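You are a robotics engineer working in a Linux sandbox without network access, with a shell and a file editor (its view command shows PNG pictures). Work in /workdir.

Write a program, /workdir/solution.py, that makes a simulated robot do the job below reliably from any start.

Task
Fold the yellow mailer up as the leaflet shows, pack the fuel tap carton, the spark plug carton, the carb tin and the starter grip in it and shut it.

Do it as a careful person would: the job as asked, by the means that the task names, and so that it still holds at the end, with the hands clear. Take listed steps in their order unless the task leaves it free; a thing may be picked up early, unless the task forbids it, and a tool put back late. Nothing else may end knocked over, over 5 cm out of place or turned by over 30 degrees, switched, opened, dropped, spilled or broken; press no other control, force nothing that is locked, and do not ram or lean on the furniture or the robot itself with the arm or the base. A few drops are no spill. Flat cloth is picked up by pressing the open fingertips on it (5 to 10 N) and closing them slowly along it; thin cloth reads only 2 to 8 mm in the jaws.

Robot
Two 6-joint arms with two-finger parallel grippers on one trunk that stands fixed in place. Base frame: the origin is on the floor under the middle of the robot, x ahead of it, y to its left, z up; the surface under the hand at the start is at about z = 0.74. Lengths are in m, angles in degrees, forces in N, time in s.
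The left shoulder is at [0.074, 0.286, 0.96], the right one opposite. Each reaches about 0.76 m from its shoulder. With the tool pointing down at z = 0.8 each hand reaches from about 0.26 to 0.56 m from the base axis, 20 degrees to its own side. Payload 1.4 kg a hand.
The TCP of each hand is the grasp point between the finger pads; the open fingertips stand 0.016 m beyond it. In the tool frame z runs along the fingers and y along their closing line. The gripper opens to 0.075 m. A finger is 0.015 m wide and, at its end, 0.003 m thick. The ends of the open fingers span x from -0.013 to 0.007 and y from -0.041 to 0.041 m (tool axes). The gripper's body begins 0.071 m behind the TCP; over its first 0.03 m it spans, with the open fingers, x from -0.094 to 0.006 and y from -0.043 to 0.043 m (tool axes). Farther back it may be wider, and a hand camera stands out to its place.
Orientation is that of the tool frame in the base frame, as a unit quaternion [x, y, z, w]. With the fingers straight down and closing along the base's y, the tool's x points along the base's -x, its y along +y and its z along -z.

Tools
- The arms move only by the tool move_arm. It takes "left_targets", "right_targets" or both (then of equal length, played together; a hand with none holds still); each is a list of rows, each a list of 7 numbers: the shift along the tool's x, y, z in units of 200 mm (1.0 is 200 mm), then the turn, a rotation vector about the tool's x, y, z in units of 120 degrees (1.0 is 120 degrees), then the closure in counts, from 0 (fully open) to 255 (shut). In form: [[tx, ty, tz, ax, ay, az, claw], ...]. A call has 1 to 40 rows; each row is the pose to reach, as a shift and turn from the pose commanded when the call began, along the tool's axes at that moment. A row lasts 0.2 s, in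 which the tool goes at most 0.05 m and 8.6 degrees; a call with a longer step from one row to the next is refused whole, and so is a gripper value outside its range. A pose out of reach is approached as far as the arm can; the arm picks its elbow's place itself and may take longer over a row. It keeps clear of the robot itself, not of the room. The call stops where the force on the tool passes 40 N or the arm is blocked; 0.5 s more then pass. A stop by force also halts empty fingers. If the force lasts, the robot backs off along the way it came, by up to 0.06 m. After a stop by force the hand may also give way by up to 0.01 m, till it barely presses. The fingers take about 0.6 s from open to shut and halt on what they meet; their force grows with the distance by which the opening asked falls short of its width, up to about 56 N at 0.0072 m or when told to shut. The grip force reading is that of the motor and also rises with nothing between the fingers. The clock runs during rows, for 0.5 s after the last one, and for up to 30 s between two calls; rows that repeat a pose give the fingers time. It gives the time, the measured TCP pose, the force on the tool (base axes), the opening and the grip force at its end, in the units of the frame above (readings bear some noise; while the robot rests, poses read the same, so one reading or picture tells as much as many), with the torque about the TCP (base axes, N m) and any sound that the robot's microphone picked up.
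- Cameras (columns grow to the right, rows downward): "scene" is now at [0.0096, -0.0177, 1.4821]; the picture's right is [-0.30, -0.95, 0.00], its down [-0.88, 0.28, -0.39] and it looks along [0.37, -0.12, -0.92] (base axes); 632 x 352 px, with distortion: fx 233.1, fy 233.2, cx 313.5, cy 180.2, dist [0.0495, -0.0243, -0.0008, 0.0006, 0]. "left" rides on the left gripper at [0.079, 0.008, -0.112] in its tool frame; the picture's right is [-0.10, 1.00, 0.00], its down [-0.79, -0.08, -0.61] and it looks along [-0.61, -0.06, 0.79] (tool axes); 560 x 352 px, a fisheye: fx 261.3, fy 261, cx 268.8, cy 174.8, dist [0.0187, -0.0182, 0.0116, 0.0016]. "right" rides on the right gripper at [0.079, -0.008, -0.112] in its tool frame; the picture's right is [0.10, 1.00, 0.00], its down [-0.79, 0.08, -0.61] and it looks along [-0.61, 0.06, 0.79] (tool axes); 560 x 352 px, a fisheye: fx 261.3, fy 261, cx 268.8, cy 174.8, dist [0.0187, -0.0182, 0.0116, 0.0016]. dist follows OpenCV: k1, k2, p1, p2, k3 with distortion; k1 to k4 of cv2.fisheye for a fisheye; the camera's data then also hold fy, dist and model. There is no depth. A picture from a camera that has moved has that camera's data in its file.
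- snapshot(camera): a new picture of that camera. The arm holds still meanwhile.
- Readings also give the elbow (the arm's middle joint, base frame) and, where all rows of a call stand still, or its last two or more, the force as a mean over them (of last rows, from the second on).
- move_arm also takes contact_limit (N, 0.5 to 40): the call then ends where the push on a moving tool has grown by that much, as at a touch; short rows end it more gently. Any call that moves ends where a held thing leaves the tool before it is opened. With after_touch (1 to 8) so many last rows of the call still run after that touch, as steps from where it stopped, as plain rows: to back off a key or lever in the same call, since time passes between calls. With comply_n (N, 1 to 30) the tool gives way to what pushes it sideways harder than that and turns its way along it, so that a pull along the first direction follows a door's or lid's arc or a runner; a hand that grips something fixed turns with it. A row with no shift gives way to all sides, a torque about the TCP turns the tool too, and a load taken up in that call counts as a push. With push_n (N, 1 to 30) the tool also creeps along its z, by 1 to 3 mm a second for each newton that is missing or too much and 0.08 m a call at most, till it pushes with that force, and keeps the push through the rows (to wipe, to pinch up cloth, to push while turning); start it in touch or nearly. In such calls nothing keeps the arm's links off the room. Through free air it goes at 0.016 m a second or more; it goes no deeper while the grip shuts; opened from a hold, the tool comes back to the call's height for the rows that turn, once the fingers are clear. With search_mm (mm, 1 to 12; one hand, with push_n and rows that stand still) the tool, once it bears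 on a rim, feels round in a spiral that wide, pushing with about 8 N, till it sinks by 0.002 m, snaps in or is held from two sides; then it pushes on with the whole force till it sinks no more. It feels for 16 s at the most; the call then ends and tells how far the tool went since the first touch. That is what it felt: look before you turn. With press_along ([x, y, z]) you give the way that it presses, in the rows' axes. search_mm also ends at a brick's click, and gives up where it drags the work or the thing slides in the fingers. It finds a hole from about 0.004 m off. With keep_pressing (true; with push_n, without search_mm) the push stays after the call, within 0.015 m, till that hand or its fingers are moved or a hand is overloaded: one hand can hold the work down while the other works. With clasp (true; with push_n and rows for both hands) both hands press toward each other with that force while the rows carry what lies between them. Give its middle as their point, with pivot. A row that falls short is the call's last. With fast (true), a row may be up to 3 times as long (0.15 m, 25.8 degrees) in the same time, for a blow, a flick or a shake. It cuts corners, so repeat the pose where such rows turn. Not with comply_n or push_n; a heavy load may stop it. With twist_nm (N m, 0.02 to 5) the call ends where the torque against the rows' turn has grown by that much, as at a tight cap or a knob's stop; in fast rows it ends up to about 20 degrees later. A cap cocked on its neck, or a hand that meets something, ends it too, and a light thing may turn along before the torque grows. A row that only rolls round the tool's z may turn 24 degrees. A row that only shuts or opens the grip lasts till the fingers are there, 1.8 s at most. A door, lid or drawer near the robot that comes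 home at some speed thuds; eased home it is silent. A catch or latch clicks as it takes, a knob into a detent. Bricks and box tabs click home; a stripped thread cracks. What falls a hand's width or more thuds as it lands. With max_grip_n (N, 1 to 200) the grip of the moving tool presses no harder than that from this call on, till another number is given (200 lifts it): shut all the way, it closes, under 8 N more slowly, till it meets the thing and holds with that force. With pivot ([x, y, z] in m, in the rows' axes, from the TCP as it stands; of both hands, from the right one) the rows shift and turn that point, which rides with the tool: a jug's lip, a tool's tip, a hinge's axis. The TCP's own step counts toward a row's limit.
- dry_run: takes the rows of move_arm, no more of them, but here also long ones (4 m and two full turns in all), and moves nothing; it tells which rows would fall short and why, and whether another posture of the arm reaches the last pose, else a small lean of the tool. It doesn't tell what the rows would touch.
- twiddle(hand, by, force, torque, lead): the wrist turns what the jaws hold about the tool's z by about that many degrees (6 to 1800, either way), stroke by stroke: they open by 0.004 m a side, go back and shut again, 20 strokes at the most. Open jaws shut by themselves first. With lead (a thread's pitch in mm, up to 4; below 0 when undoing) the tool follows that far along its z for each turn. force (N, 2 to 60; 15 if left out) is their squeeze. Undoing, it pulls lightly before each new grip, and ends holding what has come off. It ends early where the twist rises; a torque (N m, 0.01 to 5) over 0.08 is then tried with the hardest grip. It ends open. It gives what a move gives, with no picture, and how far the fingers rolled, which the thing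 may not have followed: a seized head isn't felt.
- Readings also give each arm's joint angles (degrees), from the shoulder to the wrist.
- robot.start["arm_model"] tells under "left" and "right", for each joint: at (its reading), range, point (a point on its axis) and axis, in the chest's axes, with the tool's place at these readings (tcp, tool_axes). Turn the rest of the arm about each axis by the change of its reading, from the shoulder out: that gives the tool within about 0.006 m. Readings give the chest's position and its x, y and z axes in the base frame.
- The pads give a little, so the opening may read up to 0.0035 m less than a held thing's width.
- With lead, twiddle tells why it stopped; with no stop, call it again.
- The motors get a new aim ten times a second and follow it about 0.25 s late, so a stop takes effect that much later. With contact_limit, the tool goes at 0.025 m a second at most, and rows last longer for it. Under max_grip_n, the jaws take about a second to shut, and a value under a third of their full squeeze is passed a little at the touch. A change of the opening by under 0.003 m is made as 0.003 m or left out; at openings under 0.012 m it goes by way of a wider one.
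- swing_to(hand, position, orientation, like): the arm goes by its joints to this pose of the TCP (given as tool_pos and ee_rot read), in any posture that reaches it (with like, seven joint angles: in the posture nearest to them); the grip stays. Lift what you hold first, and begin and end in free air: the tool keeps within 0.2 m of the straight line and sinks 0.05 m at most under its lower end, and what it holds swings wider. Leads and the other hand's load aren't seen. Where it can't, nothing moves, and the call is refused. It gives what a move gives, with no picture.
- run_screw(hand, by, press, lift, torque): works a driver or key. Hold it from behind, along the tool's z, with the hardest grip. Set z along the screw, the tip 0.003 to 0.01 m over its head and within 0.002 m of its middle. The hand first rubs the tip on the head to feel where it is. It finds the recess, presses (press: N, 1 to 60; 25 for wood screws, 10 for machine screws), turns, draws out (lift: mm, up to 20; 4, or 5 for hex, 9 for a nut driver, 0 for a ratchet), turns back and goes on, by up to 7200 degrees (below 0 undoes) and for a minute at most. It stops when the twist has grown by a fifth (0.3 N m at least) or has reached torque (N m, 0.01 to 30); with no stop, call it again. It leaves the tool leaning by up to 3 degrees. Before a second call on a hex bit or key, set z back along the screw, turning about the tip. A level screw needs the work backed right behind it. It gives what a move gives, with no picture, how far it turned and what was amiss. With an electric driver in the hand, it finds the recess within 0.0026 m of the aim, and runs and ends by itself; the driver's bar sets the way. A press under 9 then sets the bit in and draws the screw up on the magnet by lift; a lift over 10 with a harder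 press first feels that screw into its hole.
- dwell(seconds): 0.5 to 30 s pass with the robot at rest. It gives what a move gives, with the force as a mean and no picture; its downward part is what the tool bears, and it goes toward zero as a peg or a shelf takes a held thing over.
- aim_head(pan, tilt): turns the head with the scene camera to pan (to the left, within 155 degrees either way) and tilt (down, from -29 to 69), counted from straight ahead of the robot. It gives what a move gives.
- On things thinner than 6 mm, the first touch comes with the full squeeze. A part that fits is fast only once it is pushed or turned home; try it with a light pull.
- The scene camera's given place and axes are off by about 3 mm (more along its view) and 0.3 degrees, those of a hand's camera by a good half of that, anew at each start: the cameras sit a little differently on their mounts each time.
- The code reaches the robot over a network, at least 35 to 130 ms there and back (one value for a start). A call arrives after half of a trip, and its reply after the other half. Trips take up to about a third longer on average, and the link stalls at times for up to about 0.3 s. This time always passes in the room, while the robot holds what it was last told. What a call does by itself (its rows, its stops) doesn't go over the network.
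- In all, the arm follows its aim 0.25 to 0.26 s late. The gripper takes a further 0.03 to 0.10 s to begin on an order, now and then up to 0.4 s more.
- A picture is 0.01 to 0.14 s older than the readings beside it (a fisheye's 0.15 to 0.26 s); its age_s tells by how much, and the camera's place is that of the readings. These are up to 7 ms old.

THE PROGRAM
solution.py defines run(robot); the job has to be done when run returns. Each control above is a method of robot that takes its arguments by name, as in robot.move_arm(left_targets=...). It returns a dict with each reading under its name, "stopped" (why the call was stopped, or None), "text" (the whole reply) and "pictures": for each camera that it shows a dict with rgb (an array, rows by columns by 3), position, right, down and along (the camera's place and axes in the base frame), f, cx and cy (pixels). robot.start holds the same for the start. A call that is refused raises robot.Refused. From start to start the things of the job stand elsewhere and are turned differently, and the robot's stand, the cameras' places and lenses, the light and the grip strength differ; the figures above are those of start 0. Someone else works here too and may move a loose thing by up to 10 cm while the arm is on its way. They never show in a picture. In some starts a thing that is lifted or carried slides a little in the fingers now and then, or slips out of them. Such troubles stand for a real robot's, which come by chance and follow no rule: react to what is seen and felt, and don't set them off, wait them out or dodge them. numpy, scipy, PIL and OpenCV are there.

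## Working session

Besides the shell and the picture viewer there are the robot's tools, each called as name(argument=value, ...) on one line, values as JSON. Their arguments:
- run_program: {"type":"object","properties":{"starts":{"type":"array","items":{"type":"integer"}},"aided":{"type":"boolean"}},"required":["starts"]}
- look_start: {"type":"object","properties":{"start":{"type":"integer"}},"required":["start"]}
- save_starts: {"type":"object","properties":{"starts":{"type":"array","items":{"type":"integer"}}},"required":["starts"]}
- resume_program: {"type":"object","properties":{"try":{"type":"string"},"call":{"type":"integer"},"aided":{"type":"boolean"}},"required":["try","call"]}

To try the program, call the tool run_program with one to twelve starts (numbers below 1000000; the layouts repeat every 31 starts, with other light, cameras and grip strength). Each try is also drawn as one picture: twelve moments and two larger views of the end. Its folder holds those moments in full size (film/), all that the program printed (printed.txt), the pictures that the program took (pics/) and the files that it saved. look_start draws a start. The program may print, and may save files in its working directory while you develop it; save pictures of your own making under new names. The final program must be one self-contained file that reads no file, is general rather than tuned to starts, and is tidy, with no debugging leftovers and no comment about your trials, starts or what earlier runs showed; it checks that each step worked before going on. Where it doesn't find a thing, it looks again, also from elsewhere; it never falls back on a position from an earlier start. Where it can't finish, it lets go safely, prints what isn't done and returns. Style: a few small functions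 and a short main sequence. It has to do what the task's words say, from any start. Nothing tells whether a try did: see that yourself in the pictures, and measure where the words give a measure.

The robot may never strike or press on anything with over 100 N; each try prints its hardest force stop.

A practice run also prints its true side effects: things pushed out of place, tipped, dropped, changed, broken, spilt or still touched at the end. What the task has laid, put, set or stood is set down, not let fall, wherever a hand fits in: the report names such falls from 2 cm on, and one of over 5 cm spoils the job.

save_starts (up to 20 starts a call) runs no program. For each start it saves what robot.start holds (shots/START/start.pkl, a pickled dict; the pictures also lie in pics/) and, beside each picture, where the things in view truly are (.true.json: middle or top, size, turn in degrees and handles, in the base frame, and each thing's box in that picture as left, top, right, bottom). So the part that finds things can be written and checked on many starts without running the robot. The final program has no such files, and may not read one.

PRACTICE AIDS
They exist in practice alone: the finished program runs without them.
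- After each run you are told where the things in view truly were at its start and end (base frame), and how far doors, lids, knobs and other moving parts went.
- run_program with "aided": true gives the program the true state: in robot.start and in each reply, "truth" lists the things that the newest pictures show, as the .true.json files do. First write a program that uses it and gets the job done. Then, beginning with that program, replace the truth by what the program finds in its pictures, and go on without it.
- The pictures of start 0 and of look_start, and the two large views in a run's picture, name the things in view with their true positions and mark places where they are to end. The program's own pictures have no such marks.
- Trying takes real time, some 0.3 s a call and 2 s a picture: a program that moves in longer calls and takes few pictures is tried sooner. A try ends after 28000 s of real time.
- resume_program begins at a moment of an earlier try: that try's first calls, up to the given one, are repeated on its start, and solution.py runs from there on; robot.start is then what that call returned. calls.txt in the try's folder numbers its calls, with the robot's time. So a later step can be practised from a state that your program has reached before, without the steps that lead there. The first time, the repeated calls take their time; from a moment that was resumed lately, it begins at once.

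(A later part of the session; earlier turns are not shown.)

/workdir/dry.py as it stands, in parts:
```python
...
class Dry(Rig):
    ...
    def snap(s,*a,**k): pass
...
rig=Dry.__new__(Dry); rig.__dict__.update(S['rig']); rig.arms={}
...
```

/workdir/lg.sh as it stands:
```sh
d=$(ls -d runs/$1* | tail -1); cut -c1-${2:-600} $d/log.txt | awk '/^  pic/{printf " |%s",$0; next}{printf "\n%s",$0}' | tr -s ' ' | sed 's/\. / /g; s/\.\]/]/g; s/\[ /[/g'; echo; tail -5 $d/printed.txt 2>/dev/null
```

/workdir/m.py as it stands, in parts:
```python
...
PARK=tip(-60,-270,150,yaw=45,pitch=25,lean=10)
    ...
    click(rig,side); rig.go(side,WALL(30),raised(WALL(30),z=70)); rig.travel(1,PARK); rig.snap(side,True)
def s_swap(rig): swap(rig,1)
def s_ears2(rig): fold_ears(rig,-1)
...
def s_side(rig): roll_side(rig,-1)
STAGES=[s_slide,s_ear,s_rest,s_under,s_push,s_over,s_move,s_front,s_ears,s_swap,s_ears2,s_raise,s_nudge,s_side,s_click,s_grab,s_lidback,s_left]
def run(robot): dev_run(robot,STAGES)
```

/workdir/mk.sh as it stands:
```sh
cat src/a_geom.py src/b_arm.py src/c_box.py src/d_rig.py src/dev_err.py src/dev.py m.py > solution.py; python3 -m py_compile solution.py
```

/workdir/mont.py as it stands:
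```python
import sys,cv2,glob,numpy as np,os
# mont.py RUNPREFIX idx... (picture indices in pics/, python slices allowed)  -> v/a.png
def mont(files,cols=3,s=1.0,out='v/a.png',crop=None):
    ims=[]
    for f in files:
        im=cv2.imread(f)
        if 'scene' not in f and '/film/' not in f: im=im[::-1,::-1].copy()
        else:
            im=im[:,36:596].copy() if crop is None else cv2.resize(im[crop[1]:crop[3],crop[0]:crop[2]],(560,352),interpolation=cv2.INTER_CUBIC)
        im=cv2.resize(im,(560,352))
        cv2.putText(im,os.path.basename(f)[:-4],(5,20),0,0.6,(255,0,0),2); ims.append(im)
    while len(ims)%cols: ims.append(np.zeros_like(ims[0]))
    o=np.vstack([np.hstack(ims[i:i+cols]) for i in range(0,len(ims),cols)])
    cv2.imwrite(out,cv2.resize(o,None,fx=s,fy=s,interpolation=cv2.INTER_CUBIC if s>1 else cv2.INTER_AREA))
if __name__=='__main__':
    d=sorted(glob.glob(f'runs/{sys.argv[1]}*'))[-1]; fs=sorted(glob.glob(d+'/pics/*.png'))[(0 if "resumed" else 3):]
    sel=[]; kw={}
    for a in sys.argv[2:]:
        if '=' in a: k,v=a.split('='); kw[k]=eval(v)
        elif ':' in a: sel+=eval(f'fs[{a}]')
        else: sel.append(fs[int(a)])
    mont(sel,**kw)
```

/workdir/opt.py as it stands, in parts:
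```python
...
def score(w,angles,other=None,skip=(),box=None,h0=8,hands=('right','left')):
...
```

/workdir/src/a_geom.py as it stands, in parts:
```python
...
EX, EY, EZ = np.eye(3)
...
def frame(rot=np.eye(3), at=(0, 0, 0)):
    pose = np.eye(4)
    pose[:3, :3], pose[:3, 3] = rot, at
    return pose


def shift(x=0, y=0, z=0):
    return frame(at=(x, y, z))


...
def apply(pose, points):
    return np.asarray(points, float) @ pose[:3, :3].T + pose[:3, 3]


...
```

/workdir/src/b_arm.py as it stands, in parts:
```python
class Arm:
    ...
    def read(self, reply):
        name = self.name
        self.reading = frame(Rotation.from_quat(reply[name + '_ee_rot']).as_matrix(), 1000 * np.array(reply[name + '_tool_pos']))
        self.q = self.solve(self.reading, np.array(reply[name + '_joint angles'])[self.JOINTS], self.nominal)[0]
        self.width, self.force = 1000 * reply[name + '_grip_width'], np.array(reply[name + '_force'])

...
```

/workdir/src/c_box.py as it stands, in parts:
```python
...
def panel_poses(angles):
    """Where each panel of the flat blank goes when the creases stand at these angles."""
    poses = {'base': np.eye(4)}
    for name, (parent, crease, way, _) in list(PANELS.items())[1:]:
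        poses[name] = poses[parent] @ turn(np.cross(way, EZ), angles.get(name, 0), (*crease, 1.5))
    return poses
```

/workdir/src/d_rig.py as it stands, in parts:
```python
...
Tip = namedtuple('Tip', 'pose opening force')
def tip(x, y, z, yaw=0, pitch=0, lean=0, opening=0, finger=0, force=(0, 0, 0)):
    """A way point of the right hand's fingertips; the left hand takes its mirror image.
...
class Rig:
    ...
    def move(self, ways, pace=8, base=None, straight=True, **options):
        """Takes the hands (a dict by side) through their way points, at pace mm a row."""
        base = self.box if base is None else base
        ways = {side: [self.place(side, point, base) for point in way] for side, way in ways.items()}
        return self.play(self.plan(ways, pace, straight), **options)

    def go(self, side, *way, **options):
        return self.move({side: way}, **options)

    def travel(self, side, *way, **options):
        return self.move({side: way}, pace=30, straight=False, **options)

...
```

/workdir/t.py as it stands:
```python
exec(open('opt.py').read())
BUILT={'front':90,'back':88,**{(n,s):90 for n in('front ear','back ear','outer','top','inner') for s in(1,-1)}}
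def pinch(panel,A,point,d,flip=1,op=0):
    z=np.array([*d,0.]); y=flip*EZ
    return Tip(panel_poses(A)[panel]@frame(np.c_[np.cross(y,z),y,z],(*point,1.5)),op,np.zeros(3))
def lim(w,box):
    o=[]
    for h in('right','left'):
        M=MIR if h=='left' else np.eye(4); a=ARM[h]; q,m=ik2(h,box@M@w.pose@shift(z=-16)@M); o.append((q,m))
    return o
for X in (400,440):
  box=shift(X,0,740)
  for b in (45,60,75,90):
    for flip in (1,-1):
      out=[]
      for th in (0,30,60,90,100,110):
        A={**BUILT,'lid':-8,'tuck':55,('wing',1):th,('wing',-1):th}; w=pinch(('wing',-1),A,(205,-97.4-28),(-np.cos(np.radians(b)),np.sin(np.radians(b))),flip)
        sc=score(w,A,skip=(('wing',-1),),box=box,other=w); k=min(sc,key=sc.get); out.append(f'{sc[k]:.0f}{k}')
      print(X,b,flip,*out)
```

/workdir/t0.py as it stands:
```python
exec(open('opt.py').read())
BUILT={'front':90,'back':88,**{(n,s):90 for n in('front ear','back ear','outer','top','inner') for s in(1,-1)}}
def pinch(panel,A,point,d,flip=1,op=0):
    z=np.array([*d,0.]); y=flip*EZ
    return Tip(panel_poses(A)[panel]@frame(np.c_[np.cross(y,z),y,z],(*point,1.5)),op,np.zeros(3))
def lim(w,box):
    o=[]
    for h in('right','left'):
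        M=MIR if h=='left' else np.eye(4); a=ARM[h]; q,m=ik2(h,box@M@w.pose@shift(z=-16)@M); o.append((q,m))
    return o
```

```bash
cd /workdir && python3 - <<'E'
s=open('m.py').read()
s=s.replace("def s_swap",'''BUILT={'front':90,'back':88,**{(n,s):90 for n in('front ear','back ear','outer','top','inner') for s in(1,-1)}}
def both(rig,*way,**k): return rig.move({1:way,-1:way},**k)
def both_travel(rig,*way): return both(rig,*way,pace=30,straight=False)
def s_seat(rig):
    W=lambda op,z,f=0:tip(-8,-105,z,pitch=25,opening=op,force=(0,0,-f))
    rig.travel(1,W(30,100)); rig.go(1,W(30,36),W(0,36),W(0,36),pace=8,max_grip_n=10); rig.go(1,W(0,34,14),W(0,26,14),pace=4); rig.snap(1)
    both(rig,W(0,28),W(30,28),W(30,100),max_grip_n=200); both_travel(rig,PARK); rig.snap(1,True)
def pinch(panel,angles,point,slant,op=0,back=0,force=(0,0,0)):
    z=np.array([-np.cos(np.radians(slant)),np.sin(np.radians(slant)),0])
    return Tip(panel_poses({**BUILT,**angles})[panel]@frame(np.c_[np.cross(EZ,z),EZ,z],(*point,1.5))@shift(z=-back),op,np.array(force,float))
def s_tuck(rig):
    lid=rig.angles['lid']
    T=lambda a,op=0,back=0,f=0,lid=lid:pinch('tuck',{'lid':lid,'tuck':a},(288,-62),55,op,back,(0,0,-f))
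    both_travel(rig,T(0,50,75)); both(rig,T(0,50),T(0),T(0)); rig.snap(1)
    both(rig,*[T(a,f=min(5,a/8),lid=-14) for a in (20,40,60,80,100)],pace=5); rig.robot.dwell(seconds=10); rig.snap(1)
    both(rig,T(80,f=3,lid=-12),T(58,lid=-10),T(58,40,lid=-10),T(58,40,75,lid=-10)); rig.angles['tuck']=58; rig.snap(1,True)
def s_wings(rig):
    lid=rig.angles['lid']
    W=lambda a,op=0,back=0:pinch(('wing',-1),{'lid':lid,('wing',-1):a},(205,-124),75,op,back)
    both_travel(rig,W(0,50,100)); both(rig,W(0,50),W(0),W(0)); rig.snap(1)
    both(rig,*[W(a) for a in (20,40,60,80,94)],pace=8); rig.robot.dwell(seconds=5); rig.snap(1)
    both(rig,W(75),W(52),W(52,30),W(52,30,60)); rig.angles.update({('wing',s):52 for s in (1,-1)}); rig.snap(1,True)
def s_lower(rig):
    def P(a,lid,f=0,down=0,d=0):
        pose=panel_poses({**BUILT,'lid':lid,('wing',-1):a})['wing',-1]
        return tip(*apply(pose,(212,-97.4-35,-d)),yaw=70,pitch=60,force=pose[:3,2]*f-down*EZ)
    lid=rig.angles['lid']
    both_travel(rig,P(50,lid,d=35)); both(rig,P(52,lid,d=2),P(70,lid,2.5,1,2),P(85,lid+2,5,1,2),P(99,lid+6,7.5,1,2),pace=4); rig.snap(1)
    both(rig,*[P(99,l,7.5,f,2) for l,f in ((12,2),(27,2.2),(42,2.2),(58,2.2))],pace=5); rig.snap(1)
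    both(rig,P(90,58,0,1.5,2),P(90,58,d=40)); rig.angles.update({('wing',s):90 for s in (1,-1)},lid=55); rig.snap(1,True); rig.snap('scene')
def s_swap''')
s=s.replace("s_lidback,s_left]","s_lidback,s_left,s_seat,s_tuck,s_wings,s_lower]")
open('m.py','w').write(s)
E
sh mk.sh; python3 dry.py 047 18 2>&1 | tail -40
```

```text
== s_seat
L[  -8. -105.  100.] 12  
L[  -8. -105.   36.] 11   L:Li=-1f@10 L:LFe=-1f@10 L:Lt=-1f@10 L:Lo=-0f@10 L:LBe=6f@10
L[  -8. -105.   26.] 17   L:Li=-1f@16 L:Lt=-1f@6 L:LFe=-1f@16 L:Lo=-0f@16 L:LBe=3f@16
L[  -8. -105.  100.] R[  -8. -105.  100.] 18   R:Ro=-1f@4 L:Li=-1f@0 L:Lt=-1f@0 R:Rt=-1f@4 L:LFe=-1f@6 R:Ri=-1f@0 R:RFe=-1f@2 L:Lo=-0f@0 L:LBe=3f@0 R:RBe=4f@6
L[ -60. -270.  150.] R[ -60. -270.  150.] 13  
== s_tuck
TROUBLE the left hand cannot reach [ 557.  116. 1003.]
```

```bash
cd /workdir && python3 - <<'E'
s=open('m.py').read()
s=s.replace("    both(rig,W(0,28),W(30,28)","    both(rig,W(0,28),W(0,31)); rig.box=shift(425,0,740); both(rig,W(0,31),W(0,28,2),pace=5)\n    both(rig,W(0,28),W(30,28)")
s=s.replace("(288,-62),55,op","(288,-62),62,op").replace("T(0,50,75)","T(0,50,60)").replace("T(58,40,75,","T(58,40,60,")
open('m.py','w').write(s)
E
sh mk.sh; python3 dry.py 047 18 2>&1 | tail -18
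```

```text
== s_seat
L[  -8. -105.  100.] 12  
L[  -8. -105.   36.] 11   L:Li=-1f@10 L:LFe=-1f@10 L:Lt=-1f@10 L:Lo=-0f@10 L:LBe=6f@10
L[  -8. -105.   26.] 17   L:Li=-1f@16 L:Lt=-1f@6 L:LFe=-1f@16 L:Lo=-0f@16 L:LBe=3f@16
L[  -8. -105.   31.] R[  -8. -105.   31.] 8   R:Ro=-1f@4 L:Li=-1f@0 L:Lt=-1f@0 R:Rt=-1f@4 L:LFe=-1f@7 R:Ri=-1f@0 R:RFe=-1f@2 L:Lo=-0f@0 L:LBe=3f@0 R:RBe=4f@6
L[  -8. -105.   28.] R[  -8. -105.   28.] 8   R:Ro=-1f@0 R:Ri=-1f@4 L:Li=-1f@7 R:Rt=-1f@6 L:Lo=-1f@0 L:Lt=-1f@0 R:RFe=-1f@2 L:LFe=-1f@7 R:RBe=-1f@0 L:LBe=-1f@0
L[  -8. -105.  100.] R[  -8. -105.  100.] 11   L:Li=-1f@0 L:LFe=-1f@0 L:Lt=-1f@0 R:Rt=-1f@0 R:Ri=-1f@0 L:Lo=-0f@0 R:Ro=-0f@0 R:RFe=0f@0 L:LBe=4f@0 R:RBe=4f@0
L[ -60. -270.  150.] R[ -60. -270.  150.] 13  
== s_tuck
TROUBLE the left hand cannot reach [526. 115. 988.]
```

```bash
cd /workdir && cp t0.py t.py && cat >> t.py <<'E'
for X in (390,410,430):
  box=shift(X,0,740)
  for g in (55,62,70,78):
      out=[]
      for lid,th,back in ((-10,0,55),(-10,0,0),(-14,30,0),(-14,90,0),(-14,100,0),(-20,110,0),(-10,58,55)):
        A={**BUILT,'lid':lid,'tuck':th}; w=pinch('tuck',A,(288,-62),(-np.cos(np.radians(g)),np.sin(np.radians(g))),1); w=w._replace(pose=w.pose@shift(z=-back))
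        sc=score(w,A,skip=('tuck',),box=box); k=min(sc,key=sc.get); out.append(f'{sc[k]:.0f}{k}')
      print(X,g,*out)
E
python3 t.py
```

```text
390 55 -99reachr 16j3l 30lid:f 30lid:f 0j3l -99reachr 64lid:f
390 62 -8j3l 28lid:f 28lid:f 28lid:f 2j3l -9j3l 57j4l
390 70 7j3l 27j4r 27lid:f 27lid:f 4j3l -5j3l 34j4l
390 78 9j4r 13j4r 20j4l 26lid:f 8j3l 1j3l 14j4l
410 55 -99reachr -2j3l 30lid:f 30lid:f 6j3l -6j3l 64lid:f
410 62 -99reachr 22j3l 28lid:f 28lid:f 7j3l -3j3l 56j4l
410 70 -6j3l 27j4r 27lid:f 27lid:f 10j3l 2j3l 34j4l
410 78 9j3l 12j4r 19j4l 26lid:f 14j3l 7j3l 14j4l
430 55 -99reachr -99reachr 30lid:f 30lid:f 12j3l 1j3l 64lid:f
430 62 -99reachr -0j3l 28lid:f 28lid:f 13j3l 4j3l 55j4l
430 70 -99reachr 26j4r 27lid:f 27lid:f 16j3l 8j3l 33j4l
430 78 -6j3l 12j4r 19j4l 26lid:f 20j3l 14j3l 13j4l
```

```bash
cd /workdir && sed -i 's/shift(425,0,740)/shift(410,0,740)/; s/(288,-62),62,op/(290,-66),77,op/; s/T(0,50,60)/T(0,50,50)/; s/T(58,40,60,/T(58,40,50,/' m.py; sh mk.sh; python3 dry.py 047 18 2>&1 | tail -18
```

```text
== s_seat
L[  -8. -105.  100.] 12  
L[  -8. -105.   36.] 11   L:Li=-1f@10 L:LFe=-1f@10 L:Lt=-1f@10 L:Lo=-0f@10 L:LBe=6f@10
L[  -8. -105.   26.] 17   L:Li=-1f@16 L:Lt=-1f@6 L:LFe=-1f@16 L:Lo=-0f@16 L:LBe=3f@16
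L[  -8. -105.   31.] R[  -8. -105.   31.] 8   R:Ro=-1f@4 L:Li=-1f@0 L:Lt=-1f@0 R:Rt=-1f@4 L:LFe=-1f@7 R:Ri=-1f@0 R:RFe=-1f@2 L:Lo=-0f@0 L:LBe=3f@0 R:RBe=4f@6
L[  -8. -105.   28.] R[  -8. -105.   28.] 11   L:Lo=-1f@0 R:Ro=-1f@0 R:Ri=-1f@2 L:Li=-1f@10 L:Lt=-1f@2 L:LFe=-1f@8 L:Lw=-1b@0 R:Rt=-1f@10 R:RBe=-1f@0 L:LBe=-1f@0 R:RFe=-0f@6 L:lid=0f@0 R:lid=5f@0 R:Rw=6f@0
L[  -8. -105.  100.] R[  -8. -105.  100.] 11   L:Li=-1f@0 L:LFe=-1f@0 L:Lt=-1f@0 R:Rt=-1f@0 R:Ri=-1f@0 L:Lo=-0f@0 R:Ro=-0f@0 R:RFe=0f@0 L:LBe=4f@0 R:RBe=4f@0
L[ -60. -270.  150.] R[ -60. -270.  150.] 13  
== s_tuck
L[  98. -115.  234.] R[  98. -115.  234.] 11  
L[ 96. -66. 223.] R[ 96. -66. 223.] 9   R:tuck=0f@8 L:tuck=0f@8
L[ 74. -66. 193.] R[ 74. -66. 193.] 23  lim2 R:tuck=-1f@4 L:tuck=-1f@4
L[  66. -115.  221.] R[  66. -115.  221.] 17   L:tuck=5f@10 R:tuck=5f@10
== s_wings
TROUBLE the left hand cannot reach [496. 221. 904.]
```

```bash
cd /workdir && python3 - <<'E'
s=open('m.py').read()
s=s.replace("both_travel(rig,W(0,50,100)); both(rig,W(0,50),W(0),W(0)); rig.snap(1)\n    both(rig,*[W(a) for a in (20,40,60,80,94)]","both_travel(rig,W(20,64,65)); both(rig,W(20,64),W(20),W(20)); rig.snap(1)\n    both(rig,*[W(a) for a in (40,60,80,94)]")
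s=s.replace("for a in (20,40,60,80,100)],pace=5","for a in (20,40,60,80,96)],pace=5")
open('m.py','w').write(s)
E
sh mk.sh; python3 dry.py 047 18 2>&1 | tail -14
```

```text
L[  98. -115.  234.] R[  98. -115.  234.] 11  
L[ 96. -66. 223.] R[ 96. -66. 223.] 9   R:tuck=0f@8 L:tuck=0f@8
L[ 74. -66. 195.] R[ 74. -66. 195.] 22   R:tuck=-1f@4 L:tuck=-1f@4
L[  66. -115.  221.] R[  66. -115.  221.] 16   R:tuck=4f@8 L:tuck=4f@8
== s_wings
L[  54. -181.  161.] R[  54. -181.  161.] 10  
L[  73. -122.  140.] R[  73. -122.  140.] 11   L:Lw=-0f@10 R:Rw=5f@10
L[ 56. -96. 143.] R[ 56. -96. 143.] 19   L:Lw=4f@0
L[  19. -149.  166.] R[  19. -149.  166.] 20  
== s_lower
L[  80. -148.  146.] R[  80. -148.  146.] 8  
L[ 39. -95. 149.] R[ 39. -95. 149.] 18   R:Rw=-1f@10 L:Lw=-1f@10
L[-19. -95.  81.] R[-19. -95.  81.] 20   R:Rw=6f@0 L:Lw=6f@0
L[ -19. -139.   82.] R[ -19. -139.   82.] 9  
```

resume_program(try="runs/047_start20", call=211, aided=true)

```text
start 20: the program ran to its end; ended at 637 s after 37 calls; force stops 0; side effects: none; picture: runs/048_start20/film.png
truly, at the start (base frame, m): yellow mailer middle [0.411, -0.061, 0.741], turned -89.0 degrees; fuel tap carton middle [0.423, -0.414, 0.751], turned -45.0 degrees; yellow mailer inside top [0.415, -0.061, 0.743], turned -89.0 degrees; spark plug carton middle [0.306, 0.289, 0.751], turned 96.0 degrees; carb tin middle [0.548, -0.286, 0.749], turned -132.0 degrees; starter grip middle [0.581, 0.199, 0.749], turned 118.0 degrees; yellow mailer left front ear middle [0.312, 0.072, 0.741], turned to -0.0 degrees (shut 90.0, open 0.0); yellow mailer front wall middle [0.313, -0.063, 0.741], turned to 0.0 degrees (shut 90.0, open 0.0); yellow mailer left outer wall middle [0.409, 0.079, 0.741], turned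 to 0.0 degrees (shut 90.0, open 0.0); yellow mailer left wall top middle [0.408, 0.114, 0.741], turned to 0.0 degrees (shut 90.0, open 0.0); yellow mailer left inner wall middle [0.408, 0.148, 0.741], turned to 0.0 degrees (shut 90.0, open 0.0); yellow mailer right front ear middle [0.316, -0.198, 0.741], turned to -0.0 degrees (shut 90.0, open 0.0); yellow mailer right outer wall middle [0.413, -0.201, 0.741], turned to 0.0 degrees (shut 90.0, open 0.0); yellow mailer right wall top middle [0.414, -0.236, 0.741], turned to 0.0 degrees (shut 90.0, open 0.0); yellow mailer left back ear middle [0.506, 0.075, 0.741], turned to 0.0 degrees (shut 90.0, open 0.0); yellow mailer right inner wall middle [0.414, -0.27, 0.741], turned to 0.0 degrees (shut 90.0, open 0.0)
truly, at the end (base frame, m): yellow mailer middle [0.301, -0.004, 0.741], turned -97.0 degrees; fuel tap carton middle [0.423, -0.414, 0.751], turned -45.0 degrees; yellow mailer inside top [0.305, -0.005, 0.743], turned -97.0 degrees; spark plug carton middle [0.306, 0.289, 0.751], turned 96.0 degrees; carb tin middle [0.548, -0.286, 0.749], turned -132.0 degrees; starter grip middle [0.583, 0.172, 0.749], turned 119.0 degrees; yellow mailer left lid wing middle [0.357, 0.101, 0.87], turned to 53.5 degrees (shut 90.0, open 0.0); yellow mailer right lid wing middle [0.331, -0.12, 0.87], turned to 52.8 degrees (shut 90.0, open 0.0); yellow mailer left wall top middle [0.313, 0.1, 0.805], turned to 79.7 degrees (shut 90.0, open 0.0); yellow mailer left outer wall middle [0.314, 0.104, 0.773], turned to 89.7 degrees (shut 90.0, open 0.0); yellow mailer left inner wall middle [0.313, 0.097, 0.775], turned to 99.5 degrees (shut 90.0, open 0.0); yellow mailer right wall top middle [0.289, -0.109, 0.805], turned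 to 79.3 degrees (shut 90.0, open 0.0); yellow mailer right outer wall middle [0.289, -0.112, 0.773], turned to 89.7 degrees (shut 90.0, open 0.0); yellow mailer right inner wall middle [0.29, -0.105, 0.775], turned to 99.9 degrees (shut 90.0, open 0.0); yellow mailer lid middle [0.363, -0.011, 0.869], turned to 1.9 degrees (shut 90.0, open 0.0); yellow mailer back wall middle [0.367, -0.012, 0.773], turned to 91.2 degrees (shut 90.0, open 0.0)
truly, parts that move: yellow mailer left front ear turns from 90 (shut) to 0 (open) degrees: -0 at the start, -0 to 101.3 on the way, 89.6 at the end; yellow mailer front wall turns from 90 (shut) to 0 (open) degrees: 0 at the start, 0 to 90.8 on the way, 89 at the end; yellow mailer left outer wall turns from 90 (shut) to 0 (open) degrees: 0 at the start, 0 to 90.4 on the way, 89.7 at the end; yellow mailer left wall top turns from 90 (shut) to 0 (open) degrees: 0 at the start, -0.1 to 96.2 on the way, 79.7 at the end; yellow mailer left inner wall turns from 90 (shut) to 0 (open) degrees: 0 at the start, 0 to 109.3 on the way, 99.5 at the end; yellow mailer right front ear turns from 90 (shut) to 0 (open) degrees: -0 at the start, -0 to 92.1 on the way, 89.6 at the end; yellow mailer right outer wall turns from 90 (shut) to 0 (open) degrees: 0 at the start, 0 to 90.4 on the way, 89.7 at the end; yellow mailer right wall top turns from 90 (shut) to 0 (open) degrees: 0 at the start, 0 to 97.8 on the way, 79.3 at the end
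```

```bash
cd /workdir && sh lg.sh 048 | grep -v '^[0-9]* R.*w [0-9.]*$'
```

```text
213 L [-8 -105 36] e [-2.6 -0.8 -4.7] F [0.5 0.1 0.4] w 9.3
 TEXT heard: click, click
214 L [-8 -105 26] e [-4.8 -0.5 -4.5] F [0.7 0.4 12.4] w 9.3 | pic0 Li=100 RFe=90 Lt=80
216 L [-8 -105 31] e [-3 -1.7 -5.3] F [-2.4 -1.9 -0.5] w 9.3
217 L [-8 -105 28] e [-0 0.5 -3.7] F [-0.2 1.4 5.8] w 9.1
218 L [-8 -105 100] e [-3.1 -1.9 -8.6] F [0.6 -0.2 -0.1] w 30.2
218 R [-8 -105 100] e [-3.5 1.1 -3.3] F [-0.6 0 -1.1] w 29.8 | pic1 Li=100
== stage 18 s_seat done at call 221
223 L [96 -66 223] e [-1.3 2.1 -7.7] F [-1.5 0.2 0.2] w 2.1
223 R [96 -66 223] e [-1.3 3.6 -5 ] F [2.4 -0.6 -0.4] w 2.3 | pic2 box[1 -1 2 0 1] back=89
225 L [74 -66 195] e [4.7 1.1 -6.2] F [-0.4 1.3 4.5] w 2.3
225 R [74 -66 195] e [-2.1 4 -1.6] F [-0.4 -1 3.6] w 2.1 | pic3 box[0 -1 6 1 5] Lw=7 tuck=92 lid=-6
228 L [66 -115 221] e [-3.7 3.5 -9 ] F [1.1 -0.3 -0.7] w 40.3
228 R [66 -115 221] e [-3.3 4.7 -5.5] F [0.7 1 -1 ] w 40.1 | pic4 tuck=54
== stage 19 s_tuck done at call 230
232 L [71 -122 140] e [-1.9 1.4 -3.3] F [-0.3 -1 1 ] w 2.1
232 R [71 -122 140] e [-4.1 4.2 -0.7] F [0.1 0.1 -0.4] w 2.1 | pic5 box[-2 1 1 0 0] Rw=18 Lw=20 lid=-7
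234 L [53 -96 143] e [-1.4 1.8 -3.4] F [-1 -1.6 0.6] w 2.1
234 R [53 -96 143] e [-1.8 -0.5 -0.1] F [-0.7 -0.8 -0.5] w 2.1 | pic6 Rw=93 Lw=94
237 L [16 -149 164] e [-0.3 1.8 -4 ] F [1 0.3 -1 ] w 30.0
237 R [16 -149 164] e [-1 4.7 -2.2] F [1.6 0 -0.2] w 30.0 | pic7 box[-2 1 0 0 0] Rw=53 Lw=53
== stage 20 s_wings done at call 239
241 L [39 -95 149] e [0.4 -1.6 -7.7] F [0.5 -6.2 0.9] w 0.0
241 R [39 -95 149] e [-0.5 0.3 -3.5] F [0.8 -8.9 -0.2] w 0.0 | pic8 box[-36 0 0 0 0] Lw=59 Rw=55 lid=-5 back=90
243 L [-19 -95 81] e [-2.5 15.6 10.8] F [-0.2 -2.6 1.4] w 0.0
243 R [-19 -95 81] e [-5.4 22 17.6] F [-0.4 -1.5 1.9] w 0.0 | pic9 box[-103 -5 0 -6 0] Lw=57 Rw=53 lid=5 back=91
245 L [-19 -139 82] e [-3.5 -0.3 -5.5] F [-0.8 0.2 0.1] w 0.0
245 R [-19 -139 82] e [-3.7 2.5 -2.9] F [2.1 -0.4 -2.1] w 0.0 | pic10 box[-108 -6 0 -7 0] Lw=54 lid=2 | pic11 
== stage 21 s_lower done at call 248
```

```bash
cd /workdir
cp t0.py t.py && cat >> t.py <<'E'
box=shift(410,0,740)
R=[]
for yaw in (0,8,16,24):
 for lean in (20,30,40,50):
  for pitch in (45,55,65,75):
    w0=tip(0,0,0,yaw,pitch,lean); e=apply(w0.pose,(6,2.5,0))-apply(w0.pose,(6,2.5+.29*30,-30)); e2=apply(w0.pose,(-5,2.5,0))-apply(w0.pose,(-30,2.5+.29*30,-30))
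    sg=np.sign(w0.pose[1,1]); e=apply(w0.pose,(6,sg*2.5,0))-apply(w0.pose,(6,sg*11.2,-30))
    head=np.degrees(np.arctan2(e[1],e[0])); out=[]
    for lid in (-7,25,55):
        A={**BUILT,'lid':lid,'tuck':54,('wing',1):97,('wing',-1):97}
        w=tip(*apply(panel_poses(A)['wing',-1],(210,-97.4-34,-4)),yaw,pitch,lean)
        sc=score(w,A,skip=(('wing',-1),),box=box,other=w); k=min(sc,key=sc.get); out.append((round(sc[k]),k))
    R.append((min(out)[0],yaw,lean,pitch,round(head),out))
for r in sorted(R,key=lambda r:-r[0]):
    if r[4]<22 and r[0]>-2: print(*r)
E
python3 t.py
```

```text
19 8 40 55 18 [(38, 'lid:f'), (29, 'tuck:b'), (19, 'Rt:f')]
18 0 40 45 18 [(36, 'lid:f'), (22, 'tuck:b'), (18, 'tuck:f')]
18 24 30 65 21 [(37, 'lid:f'), (31, 'tuck:f'), (18, 'Rt:f')]
16 16 30 55 18 [(34, 'tuck:f'), (26, 'tuck:b'), (16, 'lid:f')]
15 16 30 65 13 [(39, 'lid:f'), (28, 'j2l'), (15, 'tuck:b')]
14 0 40 55 10 [(39, 'lid:f'), (24, 'tuck:b'), (14, 'tuck:f')]
14 8 30 55 10 [(36, 'tuck:f'), (21, 'tuck:b'), (14, 'tuck:b')]
14 24 20 65 16 [(38, 'tuck:f'), (22, 'tuck:f'), (14, 'lid:f')]
13 8 30 45 16 [(29, 'tuck:f'), (18, 'tuck:b'), (13, 'lid:f')]
12 16 20 65 8 [(37, 'tuck:f'), (20, 'tuck:f'), (12, 'tuck:b')]
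11 0 30 45 8 [(30, 'tuck:f'), (14, 'tuck:b'), (11, 'tuck:f')]
11 0 50 55 17 [(39, 'lid:f'), (26, 'j2l'), (11, 'j3r')]
10 8 30 65 5 [(40, 'lid:f'), (26, 'tuck:b'), (10, 'tuck:b')]
10 24 20 55 19 [(27, 'tuck:f'), (18, 'tuck:f'), (10, 'lid:f')]
9 16 20 55 11 [(27, 'tuck:f'), (17, 'tuck:f'), (9, 'lid:f')]
8 0 30 55 2 [(36, 'tuck:f'), (17, 'tuck:b'), (8, 'tuck:f')]
8 8 20 55 3 [(27, 'tuck:f'), (15, 'tuck:f'), (8, 'tuck:f')]
7 8 20 45 6 [(19, 'tuck:f'), (12, 'tuck:b'), (7, 'lid:f')]
7 8 20 65 0 [(36, 'tuck:f'), (17, 'tuck:f'), (7, 'tuck:b')]
7 16 20 45 14 [(18, 'tuck:f'), (14, 'lid:f'), (7, 'lid:f')]
5 0 30 65 -3 [(41, 'lid:f'), (22, 'tuck:b'), (5, 'tuck:b')]
3 0 20 45 -2 [(20, 'tuck:f'), (8, 'tuck:b'), (3, 'tuck:f')]
3 0 40 65 3 [(41, 'lid:f'), (22, 'j2l'), (3, 'j3r')]
3 16 40 65 19 [(39, 'lid:f'), (26, 'j2l'), (3, 'j3r')]
2 0 20 55 -5 [(27, 'tuck:f'), (11, 'tuck:b'), (2, 'tuck:f')]
2 0 20 65 -8 [(36, 'tuck:f'), (14, 'tuck:f'), (2, 'tuck:b')]
0 0 20 75 -11 [(23, 'front:c'), (17, 'tuck:f'), (0, 'j3r')]
0 8 40 65 11 [(40, 'lid:f'), (23, 'j2l'), (0, 'j3r')]
```

```bash
cd /workdir && python3 - <<'E'
s=open('m.py').read()
old=s[s.index("def s_lower"):s.index("def s_swap")]
s=s.replace(old,'''def s_lower(rig):
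    def P(a,lid,f=0,down=0,out=0):
        poses=panel_poses({**BUILT,'lid':lid,('wing',-1):a})
        p=apply(poses['wing',-1],(205,-97.4-34,-3))
        if a<77: p=apply(poses['wing',-1],(205,-151.5,0))+poses['lid'][:3,:3]@(0,1.5,-19.5)
        return tip(*p-out*EY,yaw=12,lean=32,pitch=58,force=(0,f,-down))
    lid=rig.angles['lid']
    both_travel(rig,P(53,lid,out=30)); both(rig,P(53,lid),P(65,lid,1.7,.5),P(76,lid,3,1),P(88,lid+2,6,1),P(99,lid+6,7.5,1),pace=4); rig.snap(1)
    both(rig,*[P(99,l,7.5,f) for l,f in ((12,2),(27,2.2),(42,2.2),(56,2.2))],pace=5); rig.snap(1)
    both(rig,P(90,56,0,1.5),P(90,56,out=40)); rig.angles.update({('wing',s):90 for s in (1,-1)},lid=55); rig.snap(1,True); rig.snap('scene')
''')
open('m.py','w').write(s)
E
sh mk.sh; python3 dry.py 048 21 2>&1 | tail -6
```

```text
== s_lower
L[  59. -160.  143.] R[  59. -160.  143.] 7  
L[ 39. -97. 142.] R[ 39. -97. 142.] 20   R:Rw=-1f@12 L:Lw=-1f@14
L[-13. -97.  81.] R[-13. -97.  81.] 19   L:Lw=4f@0 R:Rw=5f@0
L[ -12. -142.   81.] R[ -12. -142.   81.] 10  
```

resume_program(try="runs/048_start20", call=239, aided=true)

```text
start 20: the program ran to its end; ended at 638 s after 9 calls; force stops 0; side effects: none; picture: runs/049_start20/film.png
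truly, at the start (base frame, m): yellow mailer middle [0.411, -0.061, 0.741], turned -89.0 degrees; fuel tap carton middle [0.423, -0.414, 0.751], turned -45.0 degrees; yellow mailer inside top [0.415, -0.061, 0.743], turned -89.0 degrees; spark plug carton middle [0.306, 0.289, 0.751], turned 96.0 degrees; carb tin middle [0.548, -0.286, 0.749], turned -132.0 degrees; starter grip middle [0.581, 0.199, 0.749], turned 118.0 degrees; yellow mailer left front ear middle [0.312, 0.072, 0.741], turned to -0.0 degrees (shut 90.0, open 0.0); yellow mailer front wall middle [0.313, -0.063, 0.741], turned to 0.0 degrees (shut 90.0, open 0.0); yellow mailer left outer wall middle [0.409, 0.079, 0.741], turned to 0.0 degrees (shut 90.0, open 0.0); yellow mailer left wall top middle [0.408, 0.114, 0.741], turned to 0.0 degrees (shut 90.0, open 0.0); yellow mailer left inner wall middle [0.408, 0.148, 0.741], turned to 0.0 degrees (shut 90.0, open 0.0); yellow mailer right front ear middle [0.316, -0.198, 0.741], turned to -0.0 degrees (shut 90.0, open 0.0); yellow mailer right outer wall middle [0.413, -0.201, 0.741], turned to 0.0 degrees (shut 90.0, open 0.0); yellow mailer right wall top middle [0.414, -0.236, 0.741], turned to 0.0 degrees (shut 90.0, open 0.0); yellow mailer left back ear middle [0.506, 0.075, 0.741], turned to 0.0 degrees (shut 90.0, open 0.0); yellow mailer right inner wall middle [0.414, -0.27, 0.741], turned to 0.0 degrees (shut 90.0, open 0.0)
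truly, at the end (base frame, m): yellow mailer middle [0.433, 0.017, 0.741], turned -92.0 degrees; fuel tap carton middle [0.423, -0.414, 0.751], turned -45.0 degrees; yellow mailer inside top [0.437, 0.017, 0.743], turned -92.0 degrees; spark plug carton middle [0.306, 0.289, 0.751], turned 96.0 degrees; carb tin middle [0.548, -0.286, 0.749], turned -132.0 degrees; starter grip middle [0.583, 0.172, 0.749], turned 119.0 degrees; yellow mailer left front ear middle [0.4, 0.123, 0.772], turned to 89.6 degrees (shut 90.0, open 0.0); yellow mailer left wall top middle [0.437, 0.122, 0.805], turned to 79.7 degrees (shut 90.0, open 0.0); yellow mailer right wall top middle [0.43, -0.088, 0.805], turned to 79.3 degrees (shut 90.0, open 0.0); yellow mailer right front ear middle [0.393, -0.087, 0.772], turned to 89.6 degrees (shut 90.0, open 0.0); yellow mailer left outer wall middle [0.437, 0.126, 0.773], turned to 89.6 degrees (shut 90.0, open 0.0); yellow mailer left inner wall middle [0.436, 0.118, 0.775], turned to 99.5 degrees (shut 90.0, open 0.0); yellow mailer right outer wall middle [0.43, -0.091, 0.773], turned to 89.7 degrees (shut 90.0, open 0.0); yellow mailer right inner wall middle [0.43, -0.084, 0.775], turned to 100.0 degrees (shut 90.0, open 0.0); yellow mailer right lid wing middle [0.485, -0.095, 0.873], turned to 54.5 degrees (shut 90.0, open 0.0); yellow mailer left lid wing middle [0.492, 0.126, 0.873], turned to 55.1 degrees (shut 90.0, open 0.0)
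truly, parts that move: yellow mailer left front ear turns from 90 (shut) to 0 (open) degrees: -0 at the start, -0 to 89.6 on the way, 89.6 at the end; yellow mailer front wall turns from 90 (shut) to 0 (open) degrees: 0 at the start, 0 to 89.5 on the way, 89.5 at the end; yellow mailer left outer wall turns from 90 (shut) to 0 (open) degrees: 0 at the start, 0 to 90.4 on the way, 89.6 at the end; yellow mailer left wall top turns from 90 (shut) to 0 (open) degrees: 0 at the start, 0 to 80 on the way, 79.7 at the end; yellow mailer left inner wall turns from 90 (shut) to 0 (open) degrees: 0 at the start, 0 to 102.8 on the way, 99.5 at the end; yellow mailer right front ear turns from 90 (shut) to 0 (open) degrees: -0 at the start, -0 to 90 on the way, 89.6 at the end; yellow mailer right outer wall turns from 90 (shut) to 0 (open) degrees: 0 at the start, 0 to 90.4 on the way, 89.7 at the end; yellow mailer right wall top turns from 90 (shut) to 0 (open) degrees: 0 at the start, 0 to 79.5 on the way, 79.3 at the end
```

```bash
cd /workdir && sh lg.sh 049
```

```text
241 L [39 -97 142] e [-17 31 1.1] F [0.3 0.3 -0.7] w 0.0
241 R [39 -97 142] e [-17.2 33 7.4] F [-1 0.2 1.4] w 0.0 | pic0 box[24 15 0 -2 0] Rw=54 Lw=55 lid=-6
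243 L [-13 -97 81] e [-18.2 25.5 -0.3] F [-0.4 -0.4 0.6] w 0.0
243 R [-13 -97 81] e [-19.5 28.6 4.4] F [-0.5 -0.1 1.6] w 0.0 | pic1 box[24 15 0 -2 0]
245 L [-12 -142 81] e [-1.6 -1.4 -3.9] F [-0.7 0.6 2.2] w 0.0
245 R [-12 -142 81] e [-1.8 2.5 -2.4] F [-0.6 0.5 -0.6] w 0.0 | pic2 box[24 15 0 -2 0] | pic3 
== stage 21 s_lower done at call 248
```

```bash
cd /workdir && cp m.py /tmp/m_keep.py && python3 - <<'E'
s=open('m.py').read()
s=s.replace("both_travel(rig,P(53,lid,out=30)); both(rig,P(53,lid),P(65,lid,1.7,.5),P(76,lid,3,1),P(88,lid+2,6,1),P(99,lid+6,7.5,1),pace=4); rig.snap(1)","both_travel(rig,P(53,lid,out=30)); rig.snap(1)\n    for w in (P(53,lid),P(65,lid,1.7,.5),P(76,lid,3,1),P(88,lid+2,6,1),P(99,lid+6,7.5,1)): both(rig,w,pace=4); rig.snap(1)\n    raise Trouble")
open('m.py','w').write(s)
E
sh mk.sh; cp /tmp/m_keep.py m.py
```

```text
(no output)
```

resume_program(try="runs/048_start20", call=239, aided=true)

```text
start 20: the program ran to its end; ended at 632 s after 12 calls; force stops 0; side effects: none; picture: runs/050_start20/film.png
truly, at the start (base frame, m): yellow mailer middle [0.411, -0.061, 0.741], turned -89.0 degrees; fuel tap carton middle [0.423, -0.414, 0.751], turned -45.0 degrees; yellow mailer inside top [0.415, -0.061, 0.743], turned -89.0 degrees; spark plug carton middle [0.306, 0.289, 0.751], turned 96.0 degrees; carb tin middle [0.548, -0.286, 0.749], turned -132.0 degrees; starter grip middle [0.581, 0.199, 0.749], turned 118.0 degrees; yellow mailer left front ear middle [0.312, 0.072, 0.741], turned to -0.0 degrees (shut 90.0, open 0.0); yellow mailer front wall middle [0.313, -0.063, 0.741], turned to 0.0 degrees (shut 90.0, open 0.0); yellow mailer left outer wall middle [0.409, 0.079, 0.741], turned to 0.0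 degrees (shut 90.0, open 0.0); yellow mailer left wall top middle [0.408, 0.114, 0.741], turned to 0.0 degrees (shut 90.0, open 0.0); yellow mailer left inner wall middle [0.408, 0.148, 0.741], turned to 0.0 degrees (shut 90.0, open 0.0); yellow mailer right front ear middle [0.316, -0.198, 0.741], turned to -0.0 degrees (shut 90.0, open 0.0); yellow mailer right outer wall middle [0.413, -0.201, 0.741], turned to 0.0 degrees (shut 90.0, open 0.0); yellow mailer right wall top middle [0.414, -0.236, 0.741], turned to 0.0 degrees (shut 90.0, open 0.0); yellow mailer left back ear middle [0.506, 0.075, 0.741], turned to 0.0 degrees (shut 90.0, open 0.0); yellow mailer right inner wall middle [0.414, -0.27, 0.741], turned to 0.0 degrees (shut 90.0, open 0.0)
truly, at the end (base frame, m): yellow mailer middle [0.435, 0.056, 0.741], turned -101.0 degrees; fuel tap carton middle [0.423, -0.414, 0.751], turned -45.0 degrees; yellow mailer inside top [0.439, 0.055, 0.743], turned -101.0 degrees; spark plug carton middle [0.306, 0.289, 0.751], turned 96.0 degrees; carb tin middle [0.548, -0.286, 0.749], turned -132.0 degrees; starter grip middle [0.583, 0.172, 0.749], turned 119.0 degrees; yellow mailer right lid wing middle [0.468, -0.063, 0.873], turned to 54.3 degrees (shut 90.0, open 0.0); yellow mailer right wall top middle [0.416, -0.047, 0.805], turned to 79.3 degrees (shut 90.0, open 0.0); yellow mailer lid middle [0.507, 0.042, 0.869], turned to -5.8 degrees (shut 90.0, open 0.0); yellow mailer tuck flap middle [0.494, 0.045, 0.952], turned to 53.5 degrees (shut 90.0, open 0.0); yellow mailer left lid wing middle [0.509, 0.154, 0.873], turned to 55.4 degrees (shut 90.0, open 0.0); yellow mailer right inner wall middle [0.416, -0.044, 0.775], turned to 99.9 degrees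 (shut 90.0, open 0.0); yellow mailer right outer wall middle [0.415, -0.051, 0.773], turned to 89.7 degrees (shut 90.0, open 0.0); yellow mailer left wall top middle [0.454, 0.159, 0.805], turned to 79.7 degrees (shut 90.0, open 0.0); yellow mailer front wall middle [0.369, 0.068, 0.773], turned to 89.5 degrees (shut 90.0, open 0.0); yellow mailer right front ear middle [0.379, -0.041, 0.772], turned to 89.6 degrees (shut 90.0, open 0.0)
truly, parts that move: yellow mailer left front ear turns from 90 (shut) to 0 (open) degrees: -0 at the start, -0 to -0 on the way, -0 at the end; yellow mailer front wall turns from 90 (shut) to 0 (open) degrees: 0 at the start, 0 to 89.5 on the way, 89.5 at the end; yellow mailer left outer wall turns from 90 (shut) to 0 (open) degrees: 0 at the start, 0 to 89.6 on the way, 89.6 at the end; yellow mailer left wall top turns from 90 (shut) to 0 (open) degrees: 0 at the start, 0 to 79.7 on the way, 79.7 at the end; yellow mailer left inner wall turns from 90 (shut) to 0 (open) degrees: 0 at the start, 0 to 99.5 on the way, 99.5 at the end; yellow mailer right front ear turns from 90 (shut) to 0 (open) degrees: -0 at the start, -0 to 89.6 on the way, 89.6 at the end; yellow mailer right outer wall turns from 90 (shut) to 0 (open) degrees: 0 at the start, 0 to 89.7 on the way, 89.7 at the end; yellow mailer right wall top turns from 90 (shut) to 0 (open) degrees: 0 at the start, 0 to 79.3 on the way, 79.3 at the end
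```

```bash
cd /workdir && sh lg.sh 050; python3 mont.py 050 0 1 2 3 cols=2
```

```text
 | pic0 
242 L [59 -130 143] e [-3 -0.1 -6.3] F [-1.9 -1 1.3] w 0.0
242 R [59 -130 143] e [-5.1 3.1 -3.4] F [-1 0.5 -0.3] w 0.0 | pic1 
244 L [53 -120 144] e [-4.7 5 -7.4] F [-0.7 -1.8 0 ] w 0.0
244 R [53 -120 144] e [-5.1 6.6 -4.3] F [0.2 -1.3 0 ] w 0.0 | pic2 Rw=67 Lw=68 lid=-6
246 L [49 -110 144] e [-6.8 5 -8.8] F [-0.1 -1.3 0.1] w 0.0
246 R [49 -110 144] e [-7.4 7.4 -5.8] F [-0.3 -0.2 0.8] w 0.0 | pic3 Lw=83 Rw=83 lid=-5
248 L [45 -103 144] e [-14.7 18.7 -5.3] F [-1.1 -1.2 1.2] w 0.0
248 R [45 -103 144] e [-14.8 20.7 -1.9] F [-1.7 -1.5 0.3] w 0.0 | pic4 box[26 53 0 -11 0] Rw=58 Lw=58
250 L [39 -97 142] e [-17.4 32.2 2.7] F [0.1 0.2 -0.4] w 0.0
250 R [39 -97 142] e [-19.5 34.3 6.3] F [2.2 -0.2 -0.1] w 0.0 | pic5 box[26 54 0 -11 0] Rw=54 Lw=55
TROUBLE 
```

View /workdir/v/a.png

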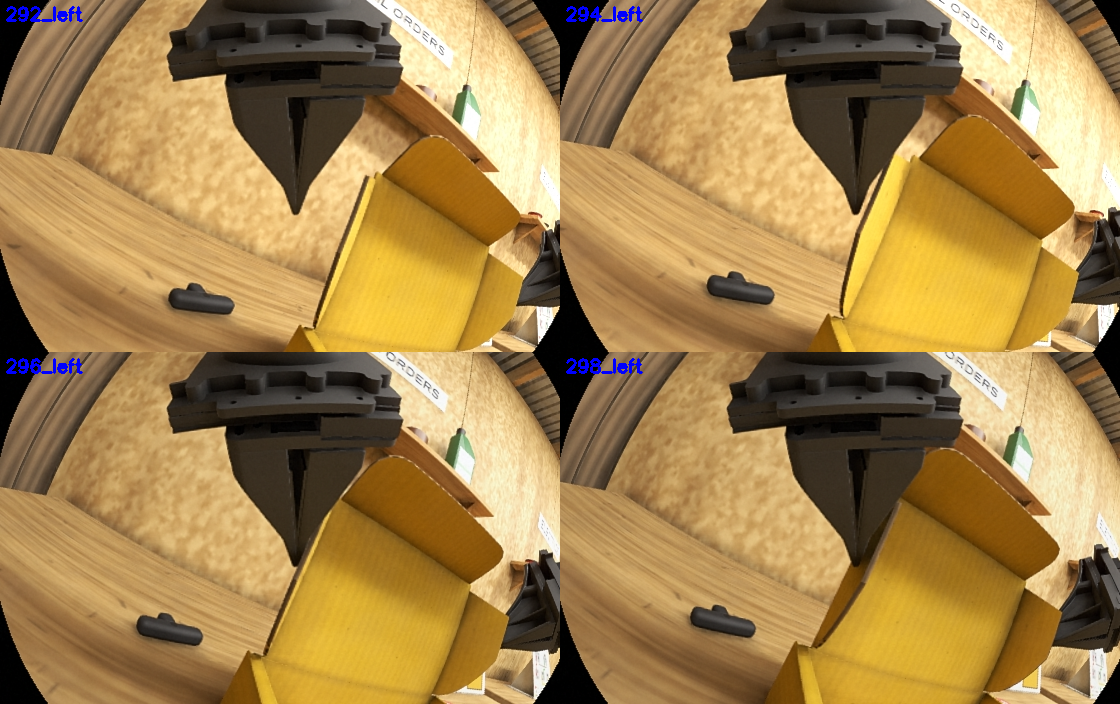

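```bash
cd /workdir && python3 - <<'E'
s=open('m.py').read()
old=s[s.index("    both_travel(rig,P(53,lid,out=30))"):s.index("    both(rig,P(90,56,0,1.5)")]
s=s.replace(old,'''    both_travel(rig,P(53,lid,out=30)); both(rig,P(53,lid),P(65,lid,.2),P(76,lid,1),pace=4)
    for w in (P(84,lid,2),P(90,lid,3),P(96,lid,4,.5),P(100,lid+5,4.5,1),P(100,12,4.5,1.5),P(100,27,4.5,2),P(98,42,4.5,2),P(96,56,4.5,2)): both(rig,w,pace=4); rig.snap(1)
''').replace("(205,-97.4-34,-3)","(205,-97.4-30,-3)").replace("(0,1.5,-19.5)","(0,2,-23.5)")
open('m.py','w').write(s)
E
sh mk.sh
```

```text
(no output)
```

resume_program(try="runs/048_start20", call=239, aided=true)

```text
start 20: the program ran to its end; ended at 643 s after 22 calls; force stops 0; side effects: none; picture: runs/051_start20/film.png
truly, at the start (base frame, m): yellow mailer middle [0.411, -0.061, 0.741], turned -89.0 degrees; fuel tap carton middle [0.423, -0.414, 0.751], turned -45.0 degrees; yellow mailer inside top [0.415, -0.061, 0.743], turned -89.0 degrees; spark plug carton middle [0.306, 0.289, 0.751], turned 96.0 degrees; carb tin middle [0.548, -0.286, 0.749], turned -132.0 degrees; starter grip middle [0.581, 0.199, 0.749], turned 118.0 degrees; yellow mailer left front ear middle [0.312, 0.072, 0.741], turned to -0.0 degrees (shut 90.0, open 0.0); yellow mailer front wall middle [0.313, -0.063, 0.741], turned to 0.0 degrees (shut 90.0, open 0.0); yellow mailer left outer wall middle [0.409, 0.079, 0.741], turned to 0.0 degrees (shut 90.0, open 0.0); yellow mailer left wall top middle [0.408, 0.114, 0.741], turned to 0.0 degrees (shut 90.0, open 0.0); yellow mailer left inner wall middle [0.408, 0.148, 0.741], turned to 0.0 degrees (shut 90.0, open 0.0); yellow mailer right front ear middle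 [0.316, -0.198, 0.741], turned to -0.0 degrees (shut 90.0, open 0.0); yellow mailer right outer wall middle [0.413, -0.201, 0.741], turned to 0.0 degrees (shut 90.0, open 0.0); yellow mailer right wall top middle [0.414, -0.236, 0.741], turned to 0.0 degrees (shut 90.0, open 0.0); yellow mailer left back ear middle [0.506, 0.075, 0.741], turned to 0.0 degrees (shut 90.0, open 0.0); yellow mailer right inner wall middle [0.414, -0.27, 0.741], turned to 0.0 degrees (shut 90.0, open 0.0)
truly, at the end (base frame, m): yellow mailer middle [0.426, 0.054, 0.741], turned -103.0 degrees; fuel tap carton middle [0.423, -0.414, 0.751], turned -45.0 degrees; yellow mailer inside top [0.43, 0.053, 0.743], turned -103.0 degrees; spark plug carton middle [0.306, 0.289, 0.751], turned 96.0 degrees; carb tin middle [0.548, -0.286, 0.749], turned -132.0 degrees; starter grip middle [0.583, 0.172, 0.749], turned 119.0 degrees; yellow mailer left wall top middle [0.45, 0.157, 0.805], turned to 79.7 degrees (shut 90.0, open 0.0); yellow mailer left inner wall middle [0.449, 0.153, 0.775], turned to 99.5 degrees (shut 90.0, open 0.0); yellow mailer left outer wall middle [0.45, 0.16, 0.773], turned to 89.6 degrees (shut 90.0, open 0.0); yellow mailer right wall top middle [0.403, -0.048, 0.805], turned to 79.3 degrees (shut 90.0, open 0.0); yellow mailer front wall middle [0.361, 0.069, 0.773], turned to 89.5 degrees (shut 90.0, open 0.0); yellow mailer right outer wall middle [0.402, -0.051, 0.773], turned to 89.7 degrees (shut 90.0, open 0.0); yellow mailer right lid wing middle [0.455, -0.065, 0.873], turned to 55.3 degrees (shut 90.0, open 0.0); yellow mailer right inner wall middle [0.404, -0.045, 0.775], turned to 99.9 degrees (shut 90.0, open 0.0); yellow mailer left lid wing middle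 [0.504, 0.149, 0.873], turned to 57.2 degrees (shut 90.0, open 0.0); yellow mailer lid middle [0.498, 0.038, 0.869], turned to -5.6 degrees (shut 90.0, open 0.0)
truly, parts that move: yellow mailer left front ear turns from 90 (shut) to 0 (open) degrees: -0 at the start, -0 to -0 on the way, -0 at the end; yellow mailer front wall turns from 90 (shut) to 0 (open) degrees: 0 at the start, 0 to 89.5 on the way, 89.5 at the end; yellow mailer left outer wall turns from 90 (shut) to 0 (open) degrees: 0 at the start, 0 to 89.6 on the way, 89.6 at the end; yellow mailer left wall top turns from 90 (shut) to 0 (open) degrees: 0 at the start, 0 to 79.7 on the way, 79.7 at the end; yellow mailer left inner wall turns from 90 (shut) to 0 (open) degrees: 0 at the start, 0 to 99.5 on the way, 99.5 at the end; yellow mailer right front ear turns from 90 (shut) to 0 (open) degrees: -0 at the start, -0 to -0 on the way, -0 at the end; yellow mailer right outer wall turns from 90 (shut) to 0 (open) degrees: 0 at the start, 0 to 89.7 on the way, 89.7 at the end; yellow mailer right wall top turns from 90 (shut) to 0 (open) degrees: 0 at the start, 0 to 79.3 on the way, 79.3 at the end
```

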